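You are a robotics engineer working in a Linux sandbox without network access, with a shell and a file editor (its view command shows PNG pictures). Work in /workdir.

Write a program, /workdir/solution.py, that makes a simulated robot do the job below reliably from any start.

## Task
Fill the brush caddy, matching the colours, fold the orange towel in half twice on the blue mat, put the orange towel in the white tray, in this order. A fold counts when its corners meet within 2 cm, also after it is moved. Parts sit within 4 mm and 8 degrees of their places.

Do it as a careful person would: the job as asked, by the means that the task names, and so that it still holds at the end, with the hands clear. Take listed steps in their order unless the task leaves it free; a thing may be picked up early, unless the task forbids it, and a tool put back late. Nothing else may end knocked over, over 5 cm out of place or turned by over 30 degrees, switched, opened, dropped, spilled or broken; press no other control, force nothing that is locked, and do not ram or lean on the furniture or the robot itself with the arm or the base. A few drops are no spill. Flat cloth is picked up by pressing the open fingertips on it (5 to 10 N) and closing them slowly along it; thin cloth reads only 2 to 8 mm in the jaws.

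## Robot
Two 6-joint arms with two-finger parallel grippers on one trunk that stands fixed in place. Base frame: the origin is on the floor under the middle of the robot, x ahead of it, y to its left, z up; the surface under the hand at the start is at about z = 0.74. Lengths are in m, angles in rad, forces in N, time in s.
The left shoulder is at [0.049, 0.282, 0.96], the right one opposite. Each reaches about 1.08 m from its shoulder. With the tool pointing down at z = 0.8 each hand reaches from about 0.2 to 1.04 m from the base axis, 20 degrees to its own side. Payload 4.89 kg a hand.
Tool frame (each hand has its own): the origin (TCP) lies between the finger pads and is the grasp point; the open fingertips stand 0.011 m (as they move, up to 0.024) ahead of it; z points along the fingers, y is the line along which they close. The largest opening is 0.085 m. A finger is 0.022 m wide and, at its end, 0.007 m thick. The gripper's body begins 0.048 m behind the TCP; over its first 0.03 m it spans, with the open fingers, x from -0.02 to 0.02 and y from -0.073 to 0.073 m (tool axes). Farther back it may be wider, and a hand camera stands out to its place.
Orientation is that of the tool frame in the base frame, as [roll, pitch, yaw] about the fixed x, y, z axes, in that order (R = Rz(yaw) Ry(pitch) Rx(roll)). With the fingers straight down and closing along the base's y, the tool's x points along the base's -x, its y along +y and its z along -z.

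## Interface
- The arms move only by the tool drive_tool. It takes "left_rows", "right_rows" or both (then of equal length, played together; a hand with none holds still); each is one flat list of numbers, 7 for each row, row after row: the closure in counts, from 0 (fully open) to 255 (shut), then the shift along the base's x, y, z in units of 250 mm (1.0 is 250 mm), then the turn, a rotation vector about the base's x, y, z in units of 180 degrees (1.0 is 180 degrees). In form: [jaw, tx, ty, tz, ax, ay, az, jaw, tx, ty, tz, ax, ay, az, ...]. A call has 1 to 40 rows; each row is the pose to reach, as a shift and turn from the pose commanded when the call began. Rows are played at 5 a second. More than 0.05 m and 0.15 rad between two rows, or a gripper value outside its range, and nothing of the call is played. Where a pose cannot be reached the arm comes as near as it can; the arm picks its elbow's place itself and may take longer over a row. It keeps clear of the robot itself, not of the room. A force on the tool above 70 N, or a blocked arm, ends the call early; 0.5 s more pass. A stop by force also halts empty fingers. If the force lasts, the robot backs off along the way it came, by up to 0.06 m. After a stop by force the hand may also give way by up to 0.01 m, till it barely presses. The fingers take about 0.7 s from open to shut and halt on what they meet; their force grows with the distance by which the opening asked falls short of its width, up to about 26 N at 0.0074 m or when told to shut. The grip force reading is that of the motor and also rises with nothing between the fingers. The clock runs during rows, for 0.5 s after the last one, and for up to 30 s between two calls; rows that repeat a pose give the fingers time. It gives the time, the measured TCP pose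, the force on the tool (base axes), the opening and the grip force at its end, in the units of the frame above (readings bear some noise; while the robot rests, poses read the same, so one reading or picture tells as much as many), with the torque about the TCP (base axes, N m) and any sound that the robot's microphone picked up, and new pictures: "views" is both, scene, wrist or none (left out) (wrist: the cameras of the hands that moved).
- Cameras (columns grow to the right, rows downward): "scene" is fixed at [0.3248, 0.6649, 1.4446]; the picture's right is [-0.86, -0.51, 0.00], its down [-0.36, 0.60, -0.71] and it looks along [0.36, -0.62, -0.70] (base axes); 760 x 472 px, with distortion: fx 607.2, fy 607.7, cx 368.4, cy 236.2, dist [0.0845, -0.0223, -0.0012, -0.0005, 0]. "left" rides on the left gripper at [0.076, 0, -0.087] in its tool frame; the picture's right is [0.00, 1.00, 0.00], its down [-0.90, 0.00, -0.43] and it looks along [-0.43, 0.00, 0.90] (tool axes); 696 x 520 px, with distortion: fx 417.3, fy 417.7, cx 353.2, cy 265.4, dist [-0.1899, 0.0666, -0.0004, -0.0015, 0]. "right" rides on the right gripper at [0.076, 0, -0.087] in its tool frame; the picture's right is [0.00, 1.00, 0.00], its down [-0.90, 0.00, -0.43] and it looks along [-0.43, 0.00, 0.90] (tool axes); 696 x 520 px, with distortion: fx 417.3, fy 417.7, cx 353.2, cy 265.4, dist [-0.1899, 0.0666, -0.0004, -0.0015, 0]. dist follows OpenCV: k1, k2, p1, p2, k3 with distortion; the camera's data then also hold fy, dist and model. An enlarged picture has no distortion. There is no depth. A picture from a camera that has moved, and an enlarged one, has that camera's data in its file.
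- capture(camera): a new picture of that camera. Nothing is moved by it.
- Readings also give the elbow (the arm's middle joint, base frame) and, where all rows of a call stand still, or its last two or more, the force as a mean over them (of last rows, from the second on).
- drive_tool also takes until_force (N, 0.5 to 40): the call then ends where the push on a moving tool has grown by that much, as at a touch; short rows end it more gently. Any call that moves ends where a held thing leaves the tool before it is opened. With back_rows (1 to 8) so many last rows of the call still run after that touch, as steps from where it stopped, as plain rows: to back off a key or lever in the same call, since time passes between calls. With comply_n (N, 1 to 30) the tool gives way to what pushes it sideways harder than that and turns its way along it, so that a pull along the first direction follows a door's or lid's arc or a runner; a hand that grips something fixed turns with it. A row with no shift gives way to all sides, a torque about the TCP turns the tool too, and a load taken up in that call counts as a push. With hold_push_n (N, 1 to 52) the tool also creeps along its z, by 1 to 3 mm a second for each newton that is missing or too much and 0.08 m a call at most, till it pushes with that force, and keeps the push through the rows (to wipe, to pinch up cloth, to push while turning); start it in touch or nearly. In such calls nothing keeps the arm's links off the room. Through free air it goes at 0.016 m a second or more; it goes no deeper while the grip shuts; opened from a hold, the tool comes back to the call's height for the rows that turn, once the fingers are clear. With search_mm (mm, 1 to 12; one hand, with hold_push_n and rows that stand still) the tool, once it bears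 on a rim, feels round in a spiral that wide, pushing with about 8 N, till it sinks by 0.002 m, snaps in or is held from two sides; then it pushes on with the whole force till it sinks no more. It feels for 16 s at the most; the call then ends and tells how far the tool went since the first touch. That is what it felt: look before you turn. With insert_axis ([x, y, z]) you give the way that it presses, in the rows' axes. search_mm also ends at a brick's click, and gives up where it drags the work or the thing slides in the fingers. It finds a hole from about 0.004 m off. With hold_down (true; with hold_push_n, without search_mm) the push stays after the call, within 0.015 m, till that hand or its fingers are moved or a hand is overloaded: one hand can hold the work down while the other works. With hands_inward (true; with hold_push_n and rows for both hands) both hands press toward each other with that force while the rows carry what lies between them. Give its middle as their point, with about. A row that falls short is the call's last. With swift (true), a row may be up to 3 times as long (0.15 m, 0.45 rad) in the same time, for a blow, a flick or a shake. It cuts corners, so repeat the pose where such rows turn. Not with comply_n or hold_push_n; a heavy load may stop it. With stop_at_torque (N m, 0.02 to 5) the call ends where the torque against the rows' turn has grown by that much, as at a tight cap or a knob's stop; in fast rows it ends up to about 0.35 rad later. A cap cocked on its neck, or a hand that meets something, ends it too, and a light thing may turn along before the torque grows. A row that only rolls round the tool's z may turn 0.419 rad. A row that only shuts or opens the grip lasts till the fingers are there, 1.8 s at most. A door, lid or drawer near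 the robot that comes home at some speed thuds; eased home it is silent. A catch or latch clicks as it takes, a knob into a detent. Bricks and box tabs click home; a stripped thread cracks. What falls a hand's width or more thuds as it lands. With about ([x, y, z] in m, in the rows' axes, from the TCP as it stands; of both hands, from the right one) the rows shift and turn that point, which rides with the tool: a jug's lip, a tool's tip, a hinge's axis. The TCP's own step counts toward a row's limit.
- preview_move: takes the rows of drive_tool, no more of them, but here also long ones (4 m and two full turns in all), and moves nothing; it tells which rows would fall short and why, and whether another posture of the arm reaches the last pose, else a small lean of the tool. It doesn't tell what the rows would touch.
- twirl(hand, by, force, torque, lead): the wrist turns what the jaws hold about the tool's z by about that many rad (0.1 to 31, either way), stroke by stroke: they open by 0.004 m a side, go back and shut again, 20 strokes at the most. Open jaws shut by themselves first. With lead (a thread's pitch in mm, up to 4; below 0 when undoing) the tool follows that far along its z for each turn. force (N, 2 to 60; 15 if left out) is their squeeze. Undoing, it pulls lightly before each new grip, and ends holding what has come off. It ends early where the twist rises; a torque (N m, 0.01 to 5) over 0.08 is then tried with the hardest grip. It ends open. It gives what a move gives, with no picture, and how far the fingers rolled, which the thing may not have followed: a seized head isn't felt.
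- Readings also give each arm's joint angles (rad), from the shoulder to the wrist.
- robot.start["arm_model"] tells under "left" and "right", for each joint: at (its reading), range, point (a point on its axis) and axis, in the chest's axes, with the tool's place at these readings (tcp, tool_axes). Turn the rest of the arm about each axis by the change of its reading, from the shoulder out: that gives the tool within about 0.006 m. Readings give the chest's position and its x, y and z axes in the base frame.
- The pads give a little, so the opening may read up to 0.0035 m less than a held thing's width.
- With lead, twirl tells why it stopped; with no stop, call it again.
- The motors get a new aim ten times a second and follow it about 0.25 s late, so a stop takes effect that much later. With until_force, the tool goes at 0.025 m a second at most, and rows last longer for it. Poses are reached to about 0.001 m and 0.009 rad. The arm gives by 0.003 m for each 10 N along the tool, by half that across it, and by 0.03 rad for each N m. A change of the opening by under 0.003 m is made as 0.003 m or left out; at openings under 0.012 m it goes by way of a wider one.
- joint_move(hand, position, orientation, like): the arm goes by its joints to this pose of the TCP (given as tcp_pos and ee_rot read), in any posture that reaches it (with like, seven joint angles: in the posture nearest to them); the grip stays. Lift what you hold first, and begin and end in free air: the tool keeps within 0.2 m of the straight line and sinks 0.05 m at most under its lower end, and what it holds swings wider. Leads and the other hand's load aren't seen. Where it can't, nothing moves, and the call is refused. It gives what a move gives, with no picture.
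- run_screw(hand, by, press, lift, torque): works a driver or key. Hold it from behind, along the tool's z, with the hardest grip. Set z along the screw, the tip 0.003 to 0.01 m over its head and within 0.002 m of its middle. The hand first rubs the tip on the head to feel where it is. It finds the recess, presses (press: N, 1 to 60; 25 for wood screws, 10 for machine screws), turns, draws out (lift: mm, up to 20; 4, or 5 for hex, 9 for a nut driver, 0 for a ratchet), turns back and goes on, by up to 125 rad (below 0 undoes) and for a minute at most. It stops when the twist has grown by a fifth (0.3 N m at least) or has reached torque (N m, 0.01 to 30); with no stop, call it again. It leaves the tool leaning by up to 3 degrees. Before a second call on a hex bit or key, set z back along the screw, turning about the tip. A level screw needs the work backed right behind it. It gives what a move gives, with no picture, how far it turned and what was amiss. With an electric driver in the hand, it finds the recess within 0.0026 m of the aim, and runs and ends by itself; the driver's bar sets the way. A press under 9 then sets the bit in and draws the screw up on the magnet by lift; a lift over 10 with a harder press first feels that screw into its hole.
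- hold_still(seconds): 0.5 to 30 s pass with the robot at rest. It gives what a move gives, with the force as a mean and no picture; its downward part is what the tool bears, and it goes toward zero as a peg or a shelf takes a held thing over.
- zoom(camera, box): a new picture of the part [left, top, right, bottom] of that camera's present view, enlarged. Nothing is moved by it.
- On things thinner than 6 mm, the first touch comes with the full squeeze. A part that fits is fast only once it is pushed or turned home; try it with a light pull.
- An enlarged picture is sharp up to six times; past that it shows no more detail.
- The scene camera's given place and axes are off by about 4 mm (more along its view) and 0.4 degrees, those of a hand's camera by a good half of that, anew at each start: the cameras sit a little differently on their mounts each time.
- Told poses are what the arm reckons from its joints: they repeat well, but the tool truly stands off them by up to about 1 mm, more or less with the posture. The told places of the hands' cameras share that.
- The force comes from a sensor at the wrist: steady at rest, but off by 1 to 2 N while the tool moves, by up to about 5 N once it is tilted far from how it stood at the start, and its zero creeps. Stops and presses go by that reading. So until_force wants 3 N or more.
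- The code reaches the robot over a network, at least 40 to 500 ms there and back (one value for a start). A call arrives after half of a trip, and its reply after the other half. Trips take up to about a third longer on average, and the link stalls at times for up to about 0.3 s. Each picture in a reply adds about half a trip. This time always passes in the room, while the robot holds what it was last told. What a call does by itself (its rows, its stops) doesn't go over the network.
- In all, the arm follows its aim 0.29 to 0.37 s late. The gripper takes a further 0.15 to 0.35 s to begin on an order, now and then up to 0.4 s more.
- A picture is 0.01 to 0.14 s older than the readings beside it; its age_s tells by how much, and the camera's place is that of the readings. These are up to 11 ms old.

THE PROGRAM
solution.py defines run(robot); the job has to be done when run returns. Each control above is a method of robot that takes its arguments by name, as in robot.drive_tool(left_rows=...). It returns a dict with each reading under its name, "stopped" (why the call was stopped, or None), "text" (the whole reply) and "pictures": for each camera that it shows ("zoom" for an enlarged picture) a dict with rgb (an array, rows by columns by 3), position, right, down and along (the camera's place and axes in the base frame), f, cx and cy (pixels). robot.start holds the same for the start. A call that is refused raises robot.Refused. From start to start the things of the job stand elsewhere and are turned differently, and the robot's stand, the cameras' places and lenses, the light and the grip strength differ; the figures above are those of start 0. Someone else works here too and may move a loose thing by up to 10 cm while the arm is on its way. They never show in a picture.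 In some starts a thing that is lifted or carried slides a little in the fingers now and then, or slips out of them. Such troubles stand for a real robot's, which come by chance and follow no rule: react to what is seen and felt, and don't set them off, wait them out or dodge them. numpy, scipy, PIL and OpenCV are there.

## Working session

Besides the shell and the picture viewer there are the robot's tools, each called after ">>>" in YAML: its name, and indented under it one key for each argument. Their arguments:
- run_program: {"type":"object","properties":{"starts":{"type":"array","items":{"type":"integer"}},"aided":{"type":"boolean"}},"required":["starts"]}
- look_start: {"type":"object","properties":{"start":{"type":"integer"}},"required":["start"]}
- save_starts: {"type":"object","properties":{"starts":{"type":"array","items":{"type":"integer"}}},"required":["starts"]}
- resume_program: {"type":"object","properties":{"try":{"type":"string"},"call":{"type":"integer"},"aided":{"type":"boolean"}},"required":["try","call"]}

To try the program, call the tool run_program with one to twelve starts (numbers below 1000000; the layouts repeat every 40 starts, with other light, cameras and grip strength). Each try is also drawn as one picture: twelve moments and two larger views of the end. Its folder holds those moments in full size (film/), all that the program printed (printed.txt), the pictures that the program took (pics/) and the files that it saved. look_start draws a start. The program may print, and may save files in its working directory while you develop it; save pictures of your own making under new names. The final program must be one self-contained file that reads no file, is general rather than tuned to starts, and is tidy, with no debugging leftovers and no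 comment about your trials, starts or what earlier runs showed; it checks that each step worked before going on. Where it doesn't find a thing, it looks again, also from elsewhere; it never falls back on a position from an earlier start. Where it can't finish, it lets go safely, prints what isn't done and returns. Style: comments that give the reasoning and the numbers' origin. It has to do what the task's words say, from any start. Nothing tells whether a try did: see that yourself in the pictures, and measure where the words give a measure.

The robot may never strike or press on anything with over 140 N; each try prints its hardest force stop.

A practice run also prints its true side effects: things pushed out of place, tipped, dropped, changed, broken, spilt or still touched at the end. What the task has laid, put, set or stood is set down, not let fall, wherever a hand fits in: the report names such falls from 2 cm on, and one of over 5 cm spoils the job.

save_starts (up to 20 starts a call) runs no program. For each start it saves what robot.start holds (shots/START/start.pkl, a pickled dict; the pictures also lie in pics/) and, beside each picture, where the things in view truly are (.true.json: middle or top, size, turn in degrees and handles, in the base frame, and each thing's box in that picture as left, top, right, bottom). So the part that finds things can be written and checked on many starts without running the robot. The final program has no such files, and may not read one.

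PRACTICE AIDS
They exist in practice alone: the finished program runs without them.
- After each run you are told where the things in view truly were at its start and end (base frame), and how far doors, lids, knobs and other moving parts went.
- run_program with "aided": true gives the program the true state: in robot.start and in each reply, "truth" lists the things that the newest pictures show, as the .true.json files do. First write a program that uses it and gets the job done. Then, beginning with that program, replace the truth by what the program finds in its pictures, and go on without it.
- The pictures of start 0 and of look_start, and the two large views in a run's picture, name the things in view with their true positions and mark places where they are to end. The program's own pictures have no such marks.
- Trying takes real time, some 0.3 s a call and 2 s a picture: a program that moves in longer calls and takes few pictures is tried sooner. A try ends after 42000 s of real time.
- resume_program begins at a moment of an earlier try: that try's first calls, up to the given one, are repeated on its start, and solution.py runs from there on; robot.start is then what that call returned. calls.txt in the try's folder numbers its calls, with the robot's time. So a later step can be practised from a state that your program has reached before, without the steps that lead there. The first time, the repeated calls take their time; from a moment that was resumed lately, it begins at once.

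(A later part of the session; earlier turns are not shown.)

```bash
cd /workdir && wc src/*.py && cat src/a_base.py src/b_rig.py
```

```text
   250   1355  10600 src/a_base.py
   221   1360  11461 src/b_rig.py
   262   1686  12960 src/c_caddyvision.py
   396   2308  19930 src/d_caddy.py
   226   1572  11796 src/e_towelvision.py
   735   4808  39877 src/f_towel.py
    29    184   1381 src/g_run.py
  2119  13273 108005 total
"""Fill the brush caddy, fold the orange towel twice on the mat, put it in the tray.

Everything is found with the two wrist cameras. Lengths are in m, angles in rad,
places in the base frame.
"""
import itertools

import cv2
import numpy as np
from scipy import ndimage, optimize, spatial
from scipy.spatial.transform import Rotation

HANDS = ("left", "right")
SIGN = {"left": 1, "right": -1}     # of y on each hand's side
TABLE = 0.74        # height of the table; mat and table are flush
OPEN = 0.085        # largest opening of the jaws
UP = np.array([0.0, 0.0, 1.0])


class Failed(Exception):
    """A step did not work; the text says what was seen or felt."""


# ---------------------------------------------------------------- geometry

def unit(v):
    v = np.asarray(v, float)
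    return v / np.maximum(np.linalg.norm(v, axis=-1, keepdims=True), 1e-9)


def heading(angle):
    return np.stack([np.cos(angle), np.sin(angle)], -1)


def bearing(v):
    return float(np.arctan2(v[1], v[0]))


def left_of(v):
    v = np.asarray(v, float)
    return np.stack([-v[..., 1], v[..., 0]], -1)


def turned(v, angle):
    return np.cos(angle) * v + np.sin(angle) * left_of(v)


def wrap(angle, about=0.0):
    """The same angle, within half a turn of `about`."""
    return (angle - about + np.pi) % (2 * np.pi) - np.pi + about


def at_height(xy, z):
    xy = np.asarray(xy, float)[..., :2]
    z = np.asarray(z, float)
    shape = np.broadcast_shapes(xy.shape[:-1], z.shape)
    return np.concatenate([np.broadcast_to(xy, shape + (2,)),
                           np.broadcast_to(z, shape)[..., None]], -1)


def distance(a, b):
    """Distance as seen from above."""
    return np.linalg.norm(np.asarray(a)[..., :2] - np.asarray(b)[..., :2], axis=-1)


def ramp(x, zero, one):
    """A soft threshold: 0 at `zero`, 1 at `one`."""
    return np.clip((x - zero) / (one - zero), 0, 1)


def tip_ahead(opening):
    """How far the fingertips stand ahead of the TCP (felt on the table at these openings)."""
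    return float(np.interp(opening, [0, 0.025, 0.045, 0.065, OPEN],
                           [0.0245, 0.024, 0.0221, 0.018, 0.0113]))


class Pose:
    """A TCP place with the fingers down, turned by `yaw`, then leant.

    At yaw 0 the jaws close along y and the camera is on the robot's side. The fingers point
    toward the level vector `lean`, whose length is the angle. With `ahead`, `pos` is the
    place of the point that far along the fingers instead of the TCP's.
    """

    def __init__(self, pos, yaw=0.0, lean=(0.0, 0.0), ahead=0.0):
        self.yaw = float(yaw)
        self.lean = np.array(lean, float)
        turn = Rotation.from_rotvec([self.lean[1], -self.lean[0], 0])
        turn = turn * Rotation.from_rotvec(UP * yaw)
        self.rot = turn.as_matrix() @ np.diag([-1.0, 1.0, -1.0])
        self.pos = np.array(pos, float) - ahead * self.rot[:, 2]

    @staticmethod
    def of(pos, rot, near_yaw):
        fingers = rot[:, 2]
        lean = unit(fingers[:2]) * np.arccos(np.clip(-fingers[2], -1, 1))
        across = Rotation.from_rotvec([-lean[1], lean[0], 0]).apply(rot[:, 1])
        return Pose(pos, wrap(bearing(across) - np.pi / 2, near_yaw), lean)

    def point(self, ahead):
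        return self.pos + ahead * self.rot[:, 2]

    def shifted(self, by):
        return Pose(self.pos + by, self.yaw, self.lean)

    def toward(self, other, part):
        return Pose(self.pos + part * (other.pos - self.pos),
                    self.yaw + part * (other.yaw - self.yaw),
                    self.lean + part * (other.lean - self.lean))


def climb(score, start, steps, rounds=4):
    """Hill climbing on a grid that is halved `rounds` times. Gives the best place and score."""
    best, steps = np.array(start, float), np.array(steps, float)
    top = score(best)
    for _ in range(rounds):
        for _ in range(12):
            trials = [best + sign * step for step in np.diag(steps) for sign in (-1, 1)]
            values = [score(trial) for trial in trials]
            if max(values) <= top:
                break
            best, top = trials[int(np.argmax(values))], max(values)
        steps = steps / 2
    return best, top


# ---------------------------------------------------------------- pictures

# Hue (degrees), its tolerance and the least saturation of each colour after white balance,
# measured on the things themselves under many lights.
COLOURS = {
    "red": (2, 11, 0.28), "yellow": (46, 7, 0.46), "green": (130, 26, 0.18),
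    "teal": (185, 15, 0.2), "purple": (274, 26, 0.2),
    "wood": (34, 8, 0.25), "blue": (213, 12, 0.35), "orange": (20, 16, 0.5),
}


def white_balance(rgb):
    """The camera's colour cast, taken from the grey table that fills most of a first picture."""
    pixels = rgb[::4, ::4].reshape(-1, 3).astype(float) + 1
    cast = np.ones(3)
    for greyness in (0.3, 0.15, 0.08):
        even = pixels / cast
        grey = (even.min(1) > (1 - greyness) * even.max(1)) & (even.max(1) > 50)
        if grey.sum() > 200:
            cast = np.median(pixels[grey] / pixels[grey].mean(1, keepdims=True), 0)
    return cast


def finger_boxes(opening):
    """Boxes (tool axes: low corner, high corner) round the finger on the tool's +y side."""
    half, tip = opening / 2, tip_ahead(opening)
    return [((-0.011, half, tip - 0.04), (0.011, half + 0.008, tip)),
            ((-0.011, half, tip - 0.05), (0.011, half + 0.015, tip - 0.018)),
            ((-0.018, max(half - 0.012, 0), tip - 0.075), (0.018, half + 0.03, tip - 0.043))]


class View:
    """One picture of a wrist camera, with the means to look up places of the room in it."""

    def __init__(self, picture, tool, opening, cast, shift):
        self.tool = tool
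        self.origin = np.array(picture["position"]) + tool.rot @ shift
        self.axes = np.array([picture["right"], picture["down"], picture["along"]])
        self.focal = np.array([picture["f"], picture["fy"]])
        self.centre = np.array([picture["cx"], picture["cy"]])
        self.dist = np.array(picture["dist"], float)
        self.rgb = (picture["rgb"] / cast).astype(np.float32)
        soft = cv2.GaussianBlur(self.rgb, (0, 0), 0.8)
        self.hue, self.sat, self.val = cv2.split(cv2.cvtColor(soft, cv2.COLOR_RGB2HSV))
        # In logarithms an edge is as strong in a shadow as in the light; the 8 tames the grain.
        self.log = np.log(soft + 8)
        self.free = np.ones(self.hue.shape, np.float32)
        self.free[-16:] = 0     # the gripper's body may show at the lower border
        for (low, high), side in itertools.product(finger_boxes(opening), (1, -1)):
            corners = np.array(list(itertools.product(*zip(low, high)))) * [1, side, 1]
            self.hide(tool.pos + corners @ tool.rot.T, 6)

    def hide(self, points, rim=0):
        """Leave out what lies in or behind the hull of these points, and `rim` pixels more."""
        pixels = self.project(points)
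        hull = cv2.convexHull(pixels.round().astype(np.int32))
        if np.abs(pixels).max() < 5000:
            cv2.fillConvexPoly(self.free, hull, 0)
            cv2.polylines(self.free, [hull], True, 0, 2 * rim + 1)

    def project(self, points):
        seen = (np.asarray(points, float) - self.origin) @ self.axes.T
        flat = seen[..., :2] / np.maximum(seen[..., 2:], 1e-3)
        x, y = flat[..., 0], flat[..., 1]
        r2 = np.minimum(x * x + y * y, 2.0)     # the lens formula holds only inside the picture
        k1, k2, p1, p2, k3 = self.dist
        radial = 1 + r2 * (k1 + r2 * (k2 + r2 * k3))
        skew = np.stack([2 * p1 * x * y + p2 * (r2 + 2 * x * x),
                         2 * p2 * x * y + p1 * (r2 + 2 * y * y)], -1)
        bent = flat * radial[..., None] + skew * (r2 < 2.0)[..., None]
        return np.clip(bent * self.focal + self.centre, -1e4, 1e4)

    def sample(self, image, points):
        """The values of `image` where these places of the room appear; 0 outside the picture."""
        pixels = self.project(points)
        rows, cols = pixels[..., 1].ravel(), pixels[..., 0].ravel()
        layers = image.reshape(image.shape[:2] + (-1,))
        values = [ndimage.map_coordinates(layers[..., k], [rows, cols], order=1)
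                  for k in range(layers.shape[2])]
        return np.stack(values, -1).reshape(pixels.shape[:-1] + image.shape[2:])

    def colour(self, name):
        """For each pixel, from 0 to 1, how well it has this colour."""
        if name in ("black", "dark"):
            grey = self.val[(self.sat < 0.15) & (self.free > 0)]
            share = self.val / (np.percentile(grey, 70) if grey.size > 500 else np.median(self.val))
            if name == "dark":
                return np.float32(ramp(share, 0.35, 0.2))
            # A lamp leaves a bright streak up to 9 mm wide on glossy black; that is filled in.
            streak = int(0.009 * self.focal[0] / (self.origin[2] - TABLE)) | 1
            has = np.float32(ramp(share, 0.5, 0.25) * ramp(self.sat, 0.45, 0.3))
            return cv2.morphologyEx(has, cv2.MORPH_CLOSE,
                                    cv2.getStructuringElement(cv2.MORPH_ELLIPSE, (streak, streak)))
        hue, tolerance, least = COLOURS[name]
        off = np.abs((self.hue - hue + 180) % 360 - 180)
        return ramp(off, 1.25 * tolerance, 0.75 * tolerance) * ramp(self.sat, 0.7 * least, least)

    def edge(self, points, normals):
        """Strength of the colour step across an outline, at each of its points (0 to 1)."""
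        pixel = np.linalg.norm(points - self.origin, axis=-1, keepdims=True) / self.focal[0]
        sides = np.stack([points + normals * pixel, points - normals * pixel])
        outer, inner = self.sample(self.log, sides)
        step = np.linalg.norm(outer - inner, axis=-1)
        return step / (step + 0.4) * self.sample(self.free, sides).min(0)


class Grid:
    """A square of the table as seen from above; rows run along x, columns along y."""

    def __init__(self, centre, half, step):
        self.step = step
        ticks = np.arange(-round(half / step), round(half / step) + 1) * step
        self.xy = np.stack(np.meshgrid(ticks, ticks, indexing="ij"), -1) + centre[:2]

    def best(self, score):
        index = np.unravel_index(np.argmax(score), score.shape)
        return self.xy[index], float(score[index])

    def match(self, image, template):
        """The mean of image times template, with the template's middle on each cell."""
        kernel = (template / np.abs(template).sum()).astype(np.float32)
        return cv2.filter2D(image.astype(np.float32), -1, kernel, borderType=cv2.BORDER_CONSTANT)


def camera_shift(view):
    """How far (tool axes) the camera truly stands off its told place, and how sure that is.

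    The told place is off by up to 4 mm, more than a hole's play. The open fingers are always
    in view, dark against the table, so their outline is slid to where the picture has it.
    """
    # Corners of a pad's outline, fitted to many pictures, and each side's outward direction.
    front, back, tip, inner, outer = 0.0086, -0.0108, 0.0118, 0.0426, 0.0507
    sides = np.array([((front, inner, tip), (front, outer, tip), (1, 0, 1)),
                      ((front, inner, tip), (back, inner, tip), (0, -1, 1)),
                      ((back, inner, tip), (back, inner, tip - 0.036), (-1, -1, 0)),
                      ((front, outer, tip), (front, outer, tip - 0.012), (1, 1, 0))])
    sides = np.concatenate([sides, sides * [1, -1, 1]]) @ view.tool.rot.T
    part = np.linspace(0.15, 0.85, 8)[:, None, None]
    points = view.tool.pos + sides[:, 0] + part * (sides[:, 1] - sides[:, 0])
    rays = unit(points - view.origin)
    normals = unit(sides[:, 2] - rays * np.sum(sides[:, 2] * rays, -1, keepdims=True))
    brightness = view.log.mean(2)

    def score(shift, width):
        moved = points - view.tool.rot @ shift
        both = np.stack([moved + width * normals, moved - width * normals])
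        outside, inside = view.sample(brightness, both)
        return np.clip(outside - inside, 0, 1.2).mean()

    coarse = itertools.product(np.arange(-0.006, 0.0061, 0.0015), repeat=3)
    shift = max(coarse, key=lambda trial: score(trial, 0.001))
    shift, _ = climb(lambda trial: score(trial, 0.0007), shift, [0.0007] * 3, 2)
    return climb(lambda trial: score(trial, 0.0003), shift, [0.0004] * 3, 4)


# ---------------------------------------------------------------- the robot

WRIST = 0.242       # from the TCP back to the wrist's middle, by the arm model


def hand_points(opening):
    """Points all over the fingers, the gripper's body and the camera, in tool axes."""
    boxes = finger_boxes(opening) + [((-0.02, 0, -0.08), (0.02, 0.073, -0.048)),
                                     ((-0.04, 0, -0.2), (0.04, 0.04, -0.08)),
                                     ((0.05, 0, -0.11), (0.1, 0.03, -0.075))]
    points = np.concatenate([
        list(itertools.product(*(np.linspace(a, b, min(2 + int((b - a) / 0.006), 8))
                                 for a, b in zip(low, high)))) for low, high in boxes])
    return np.concatenate([points, points * [1, -1, 1]])


def hands_gap(states):
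    """The gap between the two hands, each given as pose and opening; 3 cm at most."""
    if distance(*(pose.pos for pose, _ in states)) > 0.35:
        return 0.03
    one, two = (pose.pos + hand_points(opening)[::3] @ pose.rot.T for pose, opening in states)
    return min(spatial.KDTree(one).query(two, distance_upper_bound=0.03)[0].min(), 0.03)


class Rig:
    """The two arms: moves along poses, reads the hands and takes calibrated pictures."""

    def __init__(self, robot):
        self.robot = robot
        self.reading = robot.start
        # The x that a raised wrist must not pass, and the y that no wrist may pass to the right.
        self.far_limit, self.right_limit = np.inf, -np.inf
        self.asked, self.axis, self.cast, self.shift, self.sure = {}, {}, {}, {}, {}
        for hand in HANDS:
            self.asked[hand] = self.opening(hand)
            first_joint = robot.start["arm_model"][hand]["point"][0]
            self.axis[hand] = np.add(robot.start["chest position"], first_joint)
            self.cast[hand] = white_balance(robot.start["pictures"][hand]["rgb"])
            self.shift[hand], self.sure[hand] = np.zeros(3), 0.0

    def pose(self, hand):
        rot = Rotation.from_euler("xyz", self.reading[hand + "_ee_rot"]).as_matrix()
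        joints = self.reading[hand + "_joint angles"]
        # The last joint less the first is about the yaw with its whole turns, mirrored by arm.
        return Pose.of(self.reading[hand + "_tcp_pos"], rot, SIGN[hand] * (joints[6] - joints[0]))

    def opening(self, hand):
        return self.reading[hand + "_grip_width"]

    def outward(self, hand, xy):
        return unit(np.asarray(xy)[:2] - self.axis[hand][:2])

    def spare_reach(self, hand, pose):
        """How much farther the arm could stretch at this pose. Lengths are the arm model's."""
        wrist = pose.point(-WRIST)
        out = self.outward(hand, wrist)
        pitch = np.arctan2(pose.rot[:2, 2] @ out, -pose.rot[2, 2])
        level = np.sqrt(max(distance(wrist, self.axis[hand]) ** 2 - 0.127 ** 2, 0))
        rise = wrist[2] - self.axis[hand][2]
        return 0.817 - np.hypot(level - 0.1 * np.cos(pitch), rise - 0.1 * np.sin(pitch))

    def spare_fold(self, hand, pose):
        """How much nearer the wrist could come before the arm meets its own shoulder."""
        wrist = pose.point(-WRIST)
        return distance(wrist, self.axis[hand]) - np.interp(wrist[2], [1.0, 1.3], [0.27, 0.21])

    def fits(self, hand, pose):
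        wrist = pose.point(-WRIST)
        return (self.spare_reach(hand, pose) > 0.012 and self.spare_fold(hand, pose) > 0.008
                and (wrist[0] < self.far_limit or wrist[2] < 1.2))

    def reaching(self, hand, pos, yaw=0.0, lean=(0.0, 0.0), ahead=0.0):
        """This pose, leant as far as the arm needs to get there and to keep within its limits."""
        most = np.arcsin(np.clip((pos[1] - self.right_limit) / (WRIST + ahead), -0.7, 1))
        lean = np.minimum(lean, [np.inf, most])
        far_off = distance(Pose(pos, yaw, lean, ahead).point(-WRIST), self.axis[hand]) > 0.4
        outward = self.outward(hand, pos) * (1 if far_off else -1)
        for more in np.arange(0, 1.0, 0.025):
            pose = Pose(pos, yaw, lean + more * outward, ahead)
            if self.fits(hand, pose):
                break
        return pose

    def view(self, hand):
        """The picture of the last reply if it has one of this hand, else a new one."""
        picture = (self.reading.get("pictures") or {}).get(hand)
        if picture is None:
            picture = self.robot.capture(camera=hand)["pictures"][hand]
        state = picture, self.pose(hand), self.opening(hand), self.cast[hand]
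        if self.opening(hand) > OPEN - 0.0005 and self.sure[hand] < 0.8:
            shift, sure = camera_shift(View(*state, np.zeros(3)))
            if sure > max(self.sure[hand], 0.5):
                self.shift[hand], self.sure[hand] = shift, sure
        return View(*state, self.shift[hand])

    def rows(self, paths, speed, turn, least=1):
        """Cut the legs into rows, each a pose and an opening for every hand, kept in step."""
        now = {hand: (self.pose(hand), self.asked[hand]) for hand in paths}
        rows = []
        for leg in zip(*paths.values()):
            goal, count = {}, least
            for hand, (pose, opening) in zip(paths, leg):
                old, asked = now[hand]
                pose = pose or old
                goal[hand] = (pose, asked if opening is None else opening)
                angle = np.hypot(pose.yaw - old.yaw, np.linalg.norm(pose.lean - old.lean))
                seconds = max(np.linalg.norm(pose.pos - old.pos) / speed, angle / turn)
                count = max(count, int(np.ceil(5 * seconds - 1e-6)))
            for part in np.arange(1, count + 1) / count:
                rows.append({hand: (now[hand][0].toward(goal[hand][0], part),
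                                    now[hand][1] + part * (goal[hand][1] - now[hand][1]))
                             for hand in paths})
            now = goal
        return rows

    def clear_rows(self, rows):
        """As many rows as keep the hands apart. The robot's own guard leaves out the fingers."""
        now = {hand: (self.pose(hand), self.opening(hand)) for hand in HANDS}
        least = min(hands_gap(now.values()) - 0.003, 0.015)
        return list(itertools.takewhile(
            lambda row: hands_gap({**now, **row}.values()) > least, rows))

    def can(self, paths):
        """Would the arms get along these paths, clear of the body and of each other?"""
        rows = self.rows(paths, speed=0.24, turn=0.7)
        if len(self.clear_rows(rows)) < len(rows):
            return False
        rows = self.rows(paths, speed=2.5, turn=5.0)
        try:
            reply = self.robot.preview_move(**{hand + "_rows": [
                number for row in rows for number in self.row(self.pose(hand), *row[hand])]
                for hand in paths})
        except self.robot.Refused:
            return False
        return "fall short" not in reply["text"]

    def move(self, paths, speed=0.24, turn=0.7, least=1, rest=0, roughly=False, **options):
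        """Take each hand through its list of (pose, opening); None keeps either as it is.

        A leg takes `least` rows or more, and `rest` rows end the path. The top speeds are just
        under the 0.05 m and 0.15 rad that a row may have. A move by feel gives whether it was
        stopped; any other has to arrive, unless `roughly` will do.
        """
        wanted = self.rows(paths, speed, turn, least)
        rows = self.clear_rows(wanted)
        if len(rows) < len(wanted) and not roughly:
            raise Failed("the hands would meet")
        rows += rows[-1:] * rest
        base = {hand: self.pose(hand) for hand in paths}
        by_feel = "until_force" in options or "hold_push_n" in options
        while rows:
            # A call has 40 rows at most; its turns stay under half a turn to be unambiguous.
            call = list(itertools.takewhile(
                lambda row: all(abs(row[hand][0].yaw - base[hand].yaw) < 2.5 for hand in paths),
                rows[:40]))
            rows = rows[len(call):]
            arguments = {key: value for key, value in options.items()
                         if key != "views" or not rows}
            for hand in paths:
                arguments[hand + "_rows"] = [
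                    number for row in call for number in self.row(base[hand], *row[hand])]
            try:
                self.reading = self.robot.drive_tool(**arguments)
            except self.robot.Refused as refusal:
                raise Failed(f"a move was refused: {refusal}") from None
            for hand in paths:
                base[hand], self.asked[hand] = call[-1][hand]
            short = max(np.linalg.norm(self.pose(hand).pos - base[hand].pos) for hand in paths)
            if self.reading["stopped"] or (short > 0.012 and not by_feel):
                if by_feel or roughly:
                    return True
                raise Failed(self.reading["stopped"] or "a hand didn't get where it was sent")
        return False

    @staticmethod
    def row(base, pose, opening):
        jaw = round(255 * (1 - min(opening, OPEN) / OPEN))
        turn = Rotation.from_matrix(pose.rot @ base.rot.T).as_rotvec()
        return [jaw, *map(float, (pose.pos - base.pos) / 0.25), *map(float, turn / np.pi)]

    def go(self, hand, *poses, opening=None, **options):
        """One hand through these poses; the opening changes on the first leg."""
        return self.move({hand: [(pose, opening) for pose in poses or [None]]}, **options)

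    def look(self, hand, *poses, opening=None):
        """Go there, come to rest so that picture and pose agree, and take a picture."""
        self.go(hand, *poses, opening=opening, rest=1, roughly=True, views="wrist")
        return self.view(hand)
```

View /workdir/runs/092_start354/film.png

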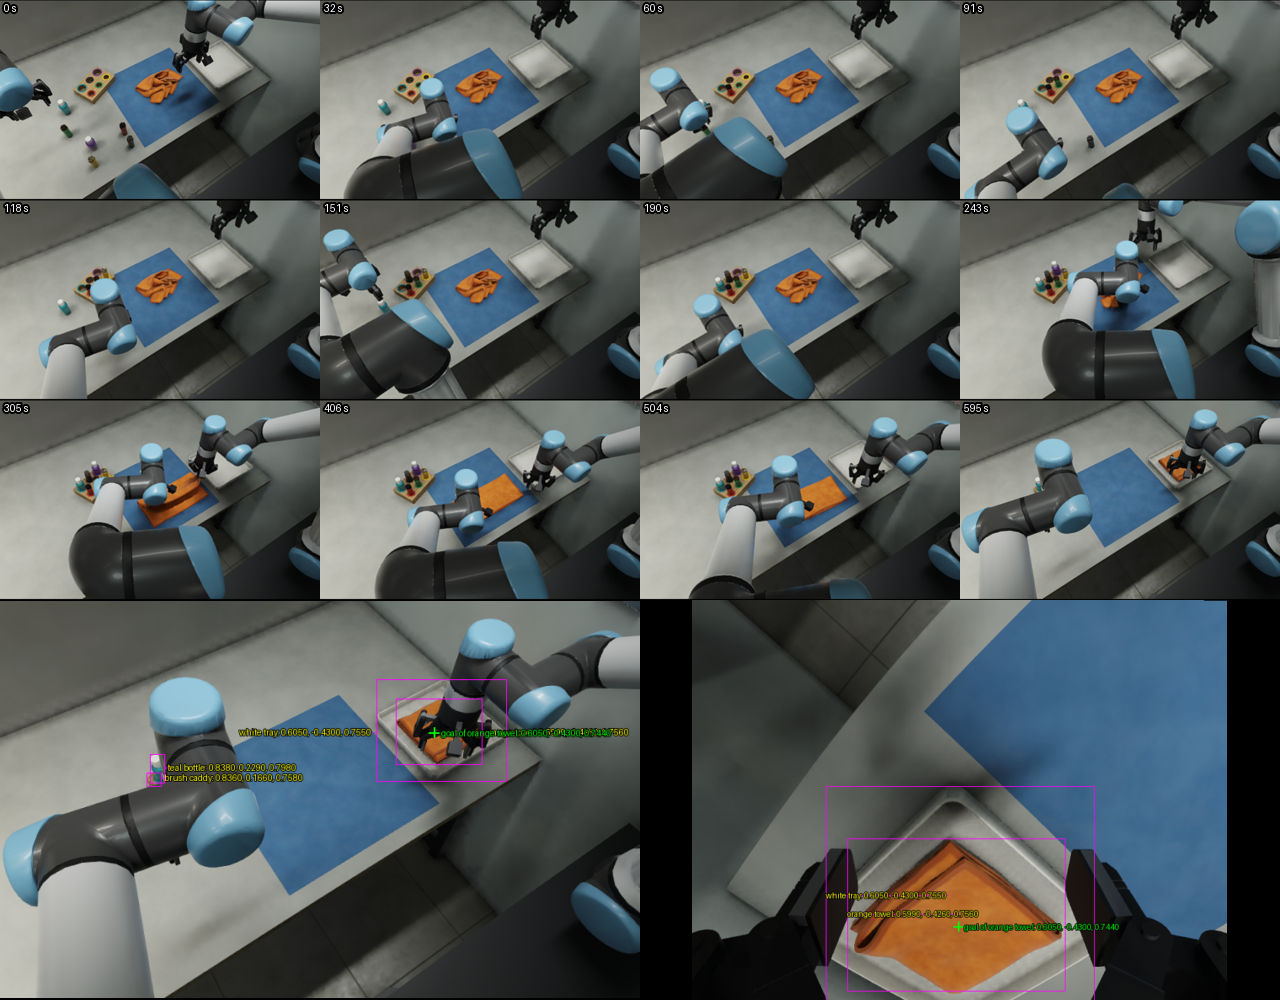

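```bash
cd /workdir && cat runs/092_start354/printed.txt; sed -n 1,380p src/f_towel.py
```

```text
a corner of the towel is tucked under; opening the towel again
a corner of the towel is tucked under; opening the towel again
Done: the caddy is filled and the folded towel lies in the tray.
# ---------------------------------------------------------------- folding the towel

SHUT_TIP = tip_ahead(0)
HELD = 0.027    # a pinched corner is held this far inside both its edges
HALF = SIDE / 2 - HELD      # so the hands hold an edge straight at twice this apart


def other(hand):
    return HANDS[hand == "left"]


class Pinch:
    """A pleat that is gathered from the towel's rim at `xy` along `inward`.

    The outer finger stands on the mat, so that the lowest ply is taken too, and the tool leans
    so that the inner one bears as well.
    """

    # By the number of plies: opening, lean, push, and the least that the jaws read with all held.
    WAYS = {1: (0.05, 0.05, 7, 0.0015), 2: (0.05, 0.1, 9, 0.004), 4: (0.07, 0.2, 10, 0.008)}

    def __init__(self, xy, inward, yaw, plies=1):
        self.xy, self.inward = xy, inward
        self.opening, lean, self.push, self.least = self.WAYS[plies]
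        tips = at_height(xy + inward * (self.opening / 2 - 0.005),
                         TABLE + min(plies * PLY / 2, 0.008))
        self.pose = Pose(tips, yaw, lean * inward, tip_ahead(self.opening))

    @staticmethod
    def at_corner(hand, corner, far=False):
        """Along the diagonal, or nearer the longer leg if little of the other one lies free."""
        # The inner pad comes down 45 mm from the corner and reaches 12 mm to each side.
        angle = np.arcsin(np.clip((min(corner.lengths) - 0.012) / 0.045, 0.14, np.sqrt(0.5)))
        long = int(np.argmax(corner.lengths))
        inward = unit(np.cos(angle) * corner.legs[long] + np.sin(angle) * corner.legs[1 - long])
        side = SIGN[hand] * np.pi / 2
        yaw = wrap(bearing(inward) + side)
        # Past 2.2 rad the wrist may come to its stop, so the fingers swap their parts.
        pinch = Pinch(corner.xy, inward, wrap(yaw + np.pi * (abs(yaw) > 2.2)))
        # The turn after which the towel's near edge, or its `far` one, points to the other hand.
        pinch.turn = wrap(-side - bearing(corner.legs[(hand == "left") != far]))
        return pinch


class Hold:
    """Two places for the hands, which follow each other anticlockwise round the towel. The rim
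    between them becomes the near edge, or the far one if the hands need to turn less for that."""

    def __init__(self, first, last):
        self.apart, self.true = distance(first.xy, last.xy), first.score * last.score
        # Two true corners a side apart are neighbours for sure; all else is a guess.
        self.sure = self.true > 0.2 and self.apart > SIDE - 0.04
        for far in (False, True):
            self.far = far
            self.corners = dict(zip(HANDS, (last, first) if far else (first, last)))
            self.pinches = {hand: Pinch.at_corner(hand, corner, far)
                            for hand, corner in self.corners.items()}
            self.turn = max(abs(pinch.turn) for pinch in self.pinches.values())
            if self.turn < (1.6 if self.sure else 1.9):
                break


class TowelJob:
    """Spreads the towel, folds it twice and lays it in the tray."""

    def __init__(self, rig, mat, caddy):
        self.rig, self.mat, self.caddy = rig, mat, caddy
        self.middle, self.tray = mat, None
        # Where a lost towel is looked for: on the mat, then round it, beginning with the tray.
        around = 0.25 * heading(np.arange(-1, 3) * np.pi / 2)
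        self.elsewhere = itertools.cycle([np.zeros(2), *around])
        self.folds, self.carried, self.gap = 0, False, None
        self.stacked = 0    # plies that may lie under the top corner since folds were given up
        self.refolds = 0    # how often folds were given up
        self.hangs = 0      # how often the towel was hung out
        self.misses = 0     # tries in a row that didn't get the towel into the air
        self.spreads = []   # the holds tried since the towel was last hung out or folded
        # From a heap to the tray it takes five steps, and about eight more to begin again.
        self.steps_left = 60
        # The towel is spread from the mat's near side on, as far as the arms can fold up. Its
        # middle line keeps from the tray on the right as far as the caddy on the left allows.
        self.near = max(mat[0] - 0.17, 0.38)
        for off in np.arange(0.005, 0.046, 0.005):
            self.line = mat[1] - off
            edge = np.array([self.near, self.line + SIDE / 2]) + np.outer(np.arange(34), [0.01, 0])
            if caddy.gap(edge).min() > 0.025 and caddy.gap(edge[0]) > 0.1:
                break

    def run(self):
        while self.steps_left:
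            self.steps_left -= 1
            try:
                if self.step():
                    break
            except Failed as trouble:
                print(f"{trouble}; looking again")
                self.let_go()
        else:
            raise Failed(f"the towel is not {'in the tray' if self.folds == 2 else 'folded twice'}")
        if self.gap > 0.02:
            raise Failed(f"the towel is in the tray, but with its corners {self.gap:.3f} m apart")

    def step(self):
        """See how the towel lies and do what comes next. Gives whether it is done."""
        if self.tray is None:
            self.look_for_tray()
        outline = self.survey()
        if self.folds == 2:
            self.look_for_tray()
        sheet = Sheet(outline, -np.pi / 2 * self.carried)
        if self.folds and not self.is_neat(sheet):
            self.give_up_folds()
        elif self.folds == 2:
            if self.tray.gap(outline.xy).max() < 0.002:
                return True
            self.carry(outline, sheet)
        elif self.folds == 1:
            self.fold_across(outline, sheet)
        elif corners := self.flat_corners(outline, sheet):
            pinches = {hand: Pinch.at_corner(hand, corners[hand]) for hand in HANDS}
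            if self.make_room(outline, pinches):
                self.fold_over(corners)
        else:
            if outline.area > 0.35 * SIDE ** 2:     # more than a packet covers
                self.stacked = int(self.stacked > 0 or sheet.has_size(1))
            self.open_out(outline)
        return False

    def is_neat(self, sheet):
        """Are the folds made so far good enough to go on?"""
        try:
            if not (sheet.has_size(self.folds) and sheet.is_plain()):
                raise Failed("the folded towel is out of shape")
            if self.folds == 1:
                # The second fold would hide a corner that lies short or a pleat in the edge.
                corners, short, aside = zip(*map(sheet.top_corner, (1, -1)))
                if max(short) > 0.008 or max(aside) > 0.015 or distance(*corners) < SIDE - 0.009:
                    raise Failed("the first fold's edges don't meet")
                return True
            # The gap is measured to about 2 mm, so at first it has to be that much under 2 cm.
            # A packet that there are no steps left to do again is kept as it is.
            self.gap = spatial.distance.pdist(self.packet_corners(sheet)).max()
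            if self.gap > (0.0185 if self.refolds < 2 else 0.02) and self.steps_left > 15:
                raise Failed(f"the corners lie {self.gap:.3f} m apart")
            return True
        except Failed as flaw:
            print(f"{flaw}; opening the towel again")
            return False

    def packet_corners(self, sheet):
        """The four corners, from the top down, of a packet that is open at its near right."""
        top, _, second = sheet.top_corner(1)
        # Seen from outside at 45 degrees, the upper two corners no longer hide the third.
        inward = unit(sheet.away - sheet.right)
        beside = at_height(top - 0.08 * inward, TABLE + 0.07)
        view = self.rig.look("right", self.rig.reaching("right", beside, bearing(inward)))
        self.rise("right")
        rim = Outline(view, top, self.floor() + 0.003, half=0.08).xy
        third, side_end = (rim[np.argmax(rim @ (slant * sheet.right - sheet.away))]
                           for slant in (1.3, 0.4))
        # The lowest one stays hidden. The inner ply's two ends stand out by 13 mm in all, and
        # carrying adds 7 mm at the lower one. Nor can it lie beyond where the near side ends.
        lowest = min(third - (max(0.013 - second, 0.002) + 0.007 * self.carried) * sheet.right,
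                     side_end - 0.002 * sheet.right, key=lambda xy: xy @ sheet.right)
        return [top, top + second * sheet.right, third, lowest]

    def give_up_folds(self):
        if self.folds:
            self.stacked, self.refolds = 2 ** self.folds - 1, self.refolds + 1
        self.folds, self.carried = 0, False

    def flat_corners(self, outline, sheet):
        """The near corners, if the towel lies open and no pleat would get into a pinch there."""
        places = {(far, hand): sheet.place(far * sheet.depth, (hand == "right") * sheet.width)
                  for far in (0, 1) for hand in HANDS}
        found = {key: corner for corner in outline.corners() for key, xy in places.items()
                 if distance(corner.xy, xy) < 0.03}
        near = {hand: found.get((0, hand)) for hand in HANDS}
        if not (sheet.has_size(0) and sheet.fill > 0.93 and all(near.values())):
            return None
        # A pleat takes up 3 cm or more. A far corner may be hidden by the caddy.
        sides = [distance(one.xy, two.xy) for one, two in itertools.combinations(found.values(), 2)]
        legs = [min(corner.lengths) for corner in near.values()]
        return near if min(sides) > SIDE - 0.022 and min(legs) > 0.034 else None

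    # ------------------------------------------------------------ looking

    def facing(self, hand, xy, far, yaw=0.0):
        """The pose that shows this place from `far`, from as straight above as the arm can."""
        # The middle of what the fingers leave free of the picture is 0.27 rad off the tool's z.
        beside, ahead = 0.076 - far * np.sin(0.27), far * np.cos(0.27) - 0.087
        return self.rig.reaching(hand, at_height(xy + beside * heading(yaw), TABLE), yaw,
                                 -0.27 * heading(yaw), ahead)

    def outline(self, hand, centre):
        view = self.rig.view(hand)
        view.hide(self.caddy.hull(), 2)     # its wood is nearly the towel's colour
        return Outline(view, centre, self.floor() + 2 ** self.folds * PLY - 0.001)

    def floor(self):
        return TRAY_FLOOR if self.carried else TABLE

    def look(self, hand, xy, far, yaw=0.0):
        self.rig.look(hand, self.facing(hand, xy, far, yaw), opening=OPEN)
        return self.outline(hand, xy)

    def park(self, hand):
        """Where a hand waits, out of the other one's way and picture."""
        y = max(self.line + 0.36, 0.05) if hand == "left" else self.line - 0.26
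        return self.rig.reaching(hand, [self.near, y, 1.05], 0.0, (0, 0.15 * SIGN[hand]))

    def survey(self):
        """The whole outline of the towel."""
        self.rig.go("left", self.park("left"), opening=OPEN, roughly=True)
        far = (0.45, 0.36, 0.3)[self.folds]
        for _ in range(4):
            try:
                outline = self.look("right", self.middle, far)
            except Failed:
                self.middle = self.mat + next(self.elsewhere)
                raise
            moved, self.middle = distance(outline.middle, self.middle), outline.middle
            if not outline.seen.all():
                far = min(far + 0.05, 0.5)
            elif far > 0.4 and np.ptp(outline.xy, axis=0).max() < 0.3 and not self.folds:
                far = 0.38      # a heap is small, and its hems show better from nearer by
            elif moved < 0.04:
                break
        return outline

    def look_for_tray(self):
        """Find the tray, which stands right of the mat; first in the picture at hand."""
        near = self.mat + [0, -0.33] if self.tray is None else self.tray.xy
        for off in ([None] if self.tray else []) + [(0, 0.03), (-0.08, 0.08), (0.08, 0)]:
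            if off:
                self.rig.go("left", self.park("left"), opening=OPEN, roughly=True)
                self.rig.look("right", self.facing("right", near + off, 0.42), opening=OPEN)
            tray, fit = find_tray(self.rig.view("right"), near, 0.16)
            if fit > 0.4:       # a true fit gives 0.6 to 0.9, a false one about 0.1
                self.tray = tray
                return
        raise Failed("the tray is not in sight")

    # ------------------------------------------------------------ handling cloth

    def clearance(self, pose, opening):
        """The hand's least gap to the caddy and to the tray's rim."""
        points = pose.pos + hand_points(opening) @ pose.rot.T
        to_rim = abs(self.tray.gap(points[points[:, 2] < TRAY_RIM + 0.005, :2]))
        return min(self.caddy.clearance(points), to_rim.min(initial=0.1))

    def room(self, hand, pinch, shift=(0, 0)):
        """The least of the hand's clearance and of what the arm has to spare at this pinch."""
        pose = pinch.pose.shifted(at_height(shift, 0))
        return min(self.clearance(pose, pinch.opening), self.rig.spare_fold(hand, pose),
                   self.rig.spare_reach(hand, pose.shifted(0.03 * UP)),
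                   pose.point(-WRIST)[1] - self.rig.right_limit + 0.02)

    def holding(self, hand):
        """Shut on nothing the jaws read 0; a pleat of one ply reads 3 mm or more."""
        return not self.rig.asked[hand] and self.rig.opening(hand) > 0.0015

    def check_holding(self, *hands):
        for hand in hands:
            if not self.holding(hand):
                raise Failed(f"the towel is not in the {hand} hand")

    def tips(self, hand):
        return self.rig.pose(hand).point(SHUT_TIP)

    def held_at(self, hand, xy, z, yaw, lean=(0.0, 0.0)):
        """The pose with the shut fingertips at this place."""
        return self.rig.reaching(hand, at_height(xy, z), yaw, lean, SHUT_TIP)

    def pinch(self, pinches):
        """Come down on the rim by feel and gather a pleat there."""
        rig = self.rig
        rig.move({hand: [(self.above(hand, pinch.pose, 0.09), pinch.opening),
                         (pinch.pose.shifted(0.025 * UP), None)]
                  for hand, pinch in pinches.items()}, rest=1)
        rig.move({hand: [(pinch.pose.shifted(0.002 * UP), None)]
                  for hand, pinch in pinches.items()}, speed=0.02, until_force=6)
        self.gather(pinches)

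    def gather(self, pinches):
        """Press the open fingertips on the cloth, shut them slowly and lift a little."""
        rig, way = self.rig, next(iter(pinches.values()))
        rig.move({hand: [(None, None)] for hand in pinches}, least=3, hold_push_n=way.push)
        # Sliding inward while they shut, the fingers take the cloth well up between the pads.
        rig.move({hand: [(rig.pose(hand).shifted(at_height(0.012 * pinch.inward, 0)), 0.0)]
                  for hand, pinch in pinches.items()},
                 least=round(way.opening / 0.007), rest=2, hold_push_n=way.push)
        rig.move({hand: [(rig.pose(hand).shifted(0.02 * UP), None)] for hand in pinches}, speed=0.1)
        if min(map(rig.opening, pinches)) < way.least:
            raise Failed("the fingers didn't get all plies of the towel")

    def peel(self, hand, pinch, under):
        """Like a pinch, but the fingertips pass just over `under` plies and leave them lying.
        Gives whether there was anything on top of them."""
        def tips(opening, along, z):
            return Pose(at_height(pinch.xy + along * pinch.inward, z), pinch.pose.yaw,
                        0.12 * pinch.inward, tip_ahead(opening))

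        rig, along = self.rig, pinch.opening / 2 - 0.005
        start = tips(pinch.opening, along, TABLE + (under + 0.5) * PLY)
        rig.go(hand, self.above(hand, start, 0.08), start.shifted(0.025 * UP),
               opening=pinch.opening, rest=1)
        rig.go(hand, start, speed=0.02, until_force=4)
        z = rig.pose(hand).point(tip_ahead(pinch.opening))[2]
        # The inner finger stands nearly still while the outer one pushes the ply's edge to it.
        rig.go(hand, tips(0, 2 * along, z), opening=0.0, least=8, rest=3)
        rig.go(hand, tips(0, 2 * along, z + 0.02), speed=0.1, roughly=True)
        return self.holding(hand)

    def take_top(self, hand, pinch, stacked):
        """Take the top ply alone, where up to so many others lie under it."""
        ladder = np.arange(stacked + 0.5, 0.75, -0.5)
        if not any(self.peel(hand, pinch, under) for under in ladder):
            self.pinch({hand: pinch})

    def above(self, hand, pose, by):
        """The same fingertips' place this much higher, leaning more if the reach needs it."""
        tips = pose.point(SHUT_TIP)
        return self.held_at(hand, tips, tips[2] + by, pose.yaw, pose.lean)

    def rise(self, *hands):
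        """Straight up, to above everything on the table."""
        poses = {hand: self.rig.pose(hand) for hand in hands}
        self.rig.move({hand: [(self.above(hand, pose, max(0.9 - pose.pos[2], 0)), None)]
                       for hand, pose in poses.items()}, roughly=True)

    def both(self, ahead, z, half, yaws, left=0.0):
        """A leg for each hand: fingertips `ahead` of the near side, `half` to either side of a
        line that runs `left` of the middle one. A hand leans away from the caddy or the tray if
        it would come close."""
        leg = {}
        for hand in HANDS:
            xy = [self.near + ahead, self.line + left + SIGN[hand] * half]
            for lean in np.arange(0, 0.45, 0.1):
                leg[hand] = self.held_at(hand, xy, z, yaws[hand], (0, SIGN[hand] * lean))
                if self.clearance(leg[hand], 0.03) > 0.012:
                    break
        return leg

    def together(self, *legs, **options):
        self.rig.move({hand: [(leg[hand], None) for leg in legs] for hand in HANDS}, **options)
        self.check_holding(*HANDS)

    def smooth_out(self, inward, plies=1):
        """Open while stroking outward just over the cloth, so that the pleat comes undone."""
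        paths, opening = {}, Pinch.WAYS[1][0]

        def stroke(hand, out, rise=0.003):
            tips = at_height(self.tips(hand)[:2] - out * inward[hand], TABLE + plies * PLY + rise)
            now = self.rig.pose(hand)
            return self.rig.reaching(hand, tips, now.yaw, now.lean, tip_ahead(opening))

        for hand in inward:
            out = 0.01
            while out < 0.065 and self.clearance(stroke(hand, out + 0.01), opening) > 0.008:
                out += 0.01
            paths[hand] = [(pose, opening) for pose in (
                stroke(hand, min(out, opening / 2)), stroke(hand, out), stroke(hand, out, 0.05))]
        self.rig.move(paths, speed=0.06, roughly=True)
        self.rise(*inward)

    def press_on(self, xy, opening):
        """Set the right hand's open fingertips lightly on the towel here. Gives their height."""
        def tips(z):
            return self.rig.reaching("right", at_height(xy, z), ahead=tip_ahead(opening))

        self.rig.go("right", tips(TABLE + 0.13), tips(TABLE + 0.07), opening=opening, rest=1)
        self.rig.go("right", tips(TABLE + 0.002), speed=0.015, until_force=3)
        return self.rig.pose("right").point(tip_ahead(opening))[2]

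    def shove(self, outline, shift):
        """Slide the towel. Pressed in its middle it moves as a whole, as the mat is smooth."""
        tips = at_height(outline.core + shift, self.press_on(outline.core, 0.07))
        self.rig.go("right", self.rig.reaching("right", tips, ahead=tip_ahead(0.07)),
                    speed=0.05, rest=1)
```

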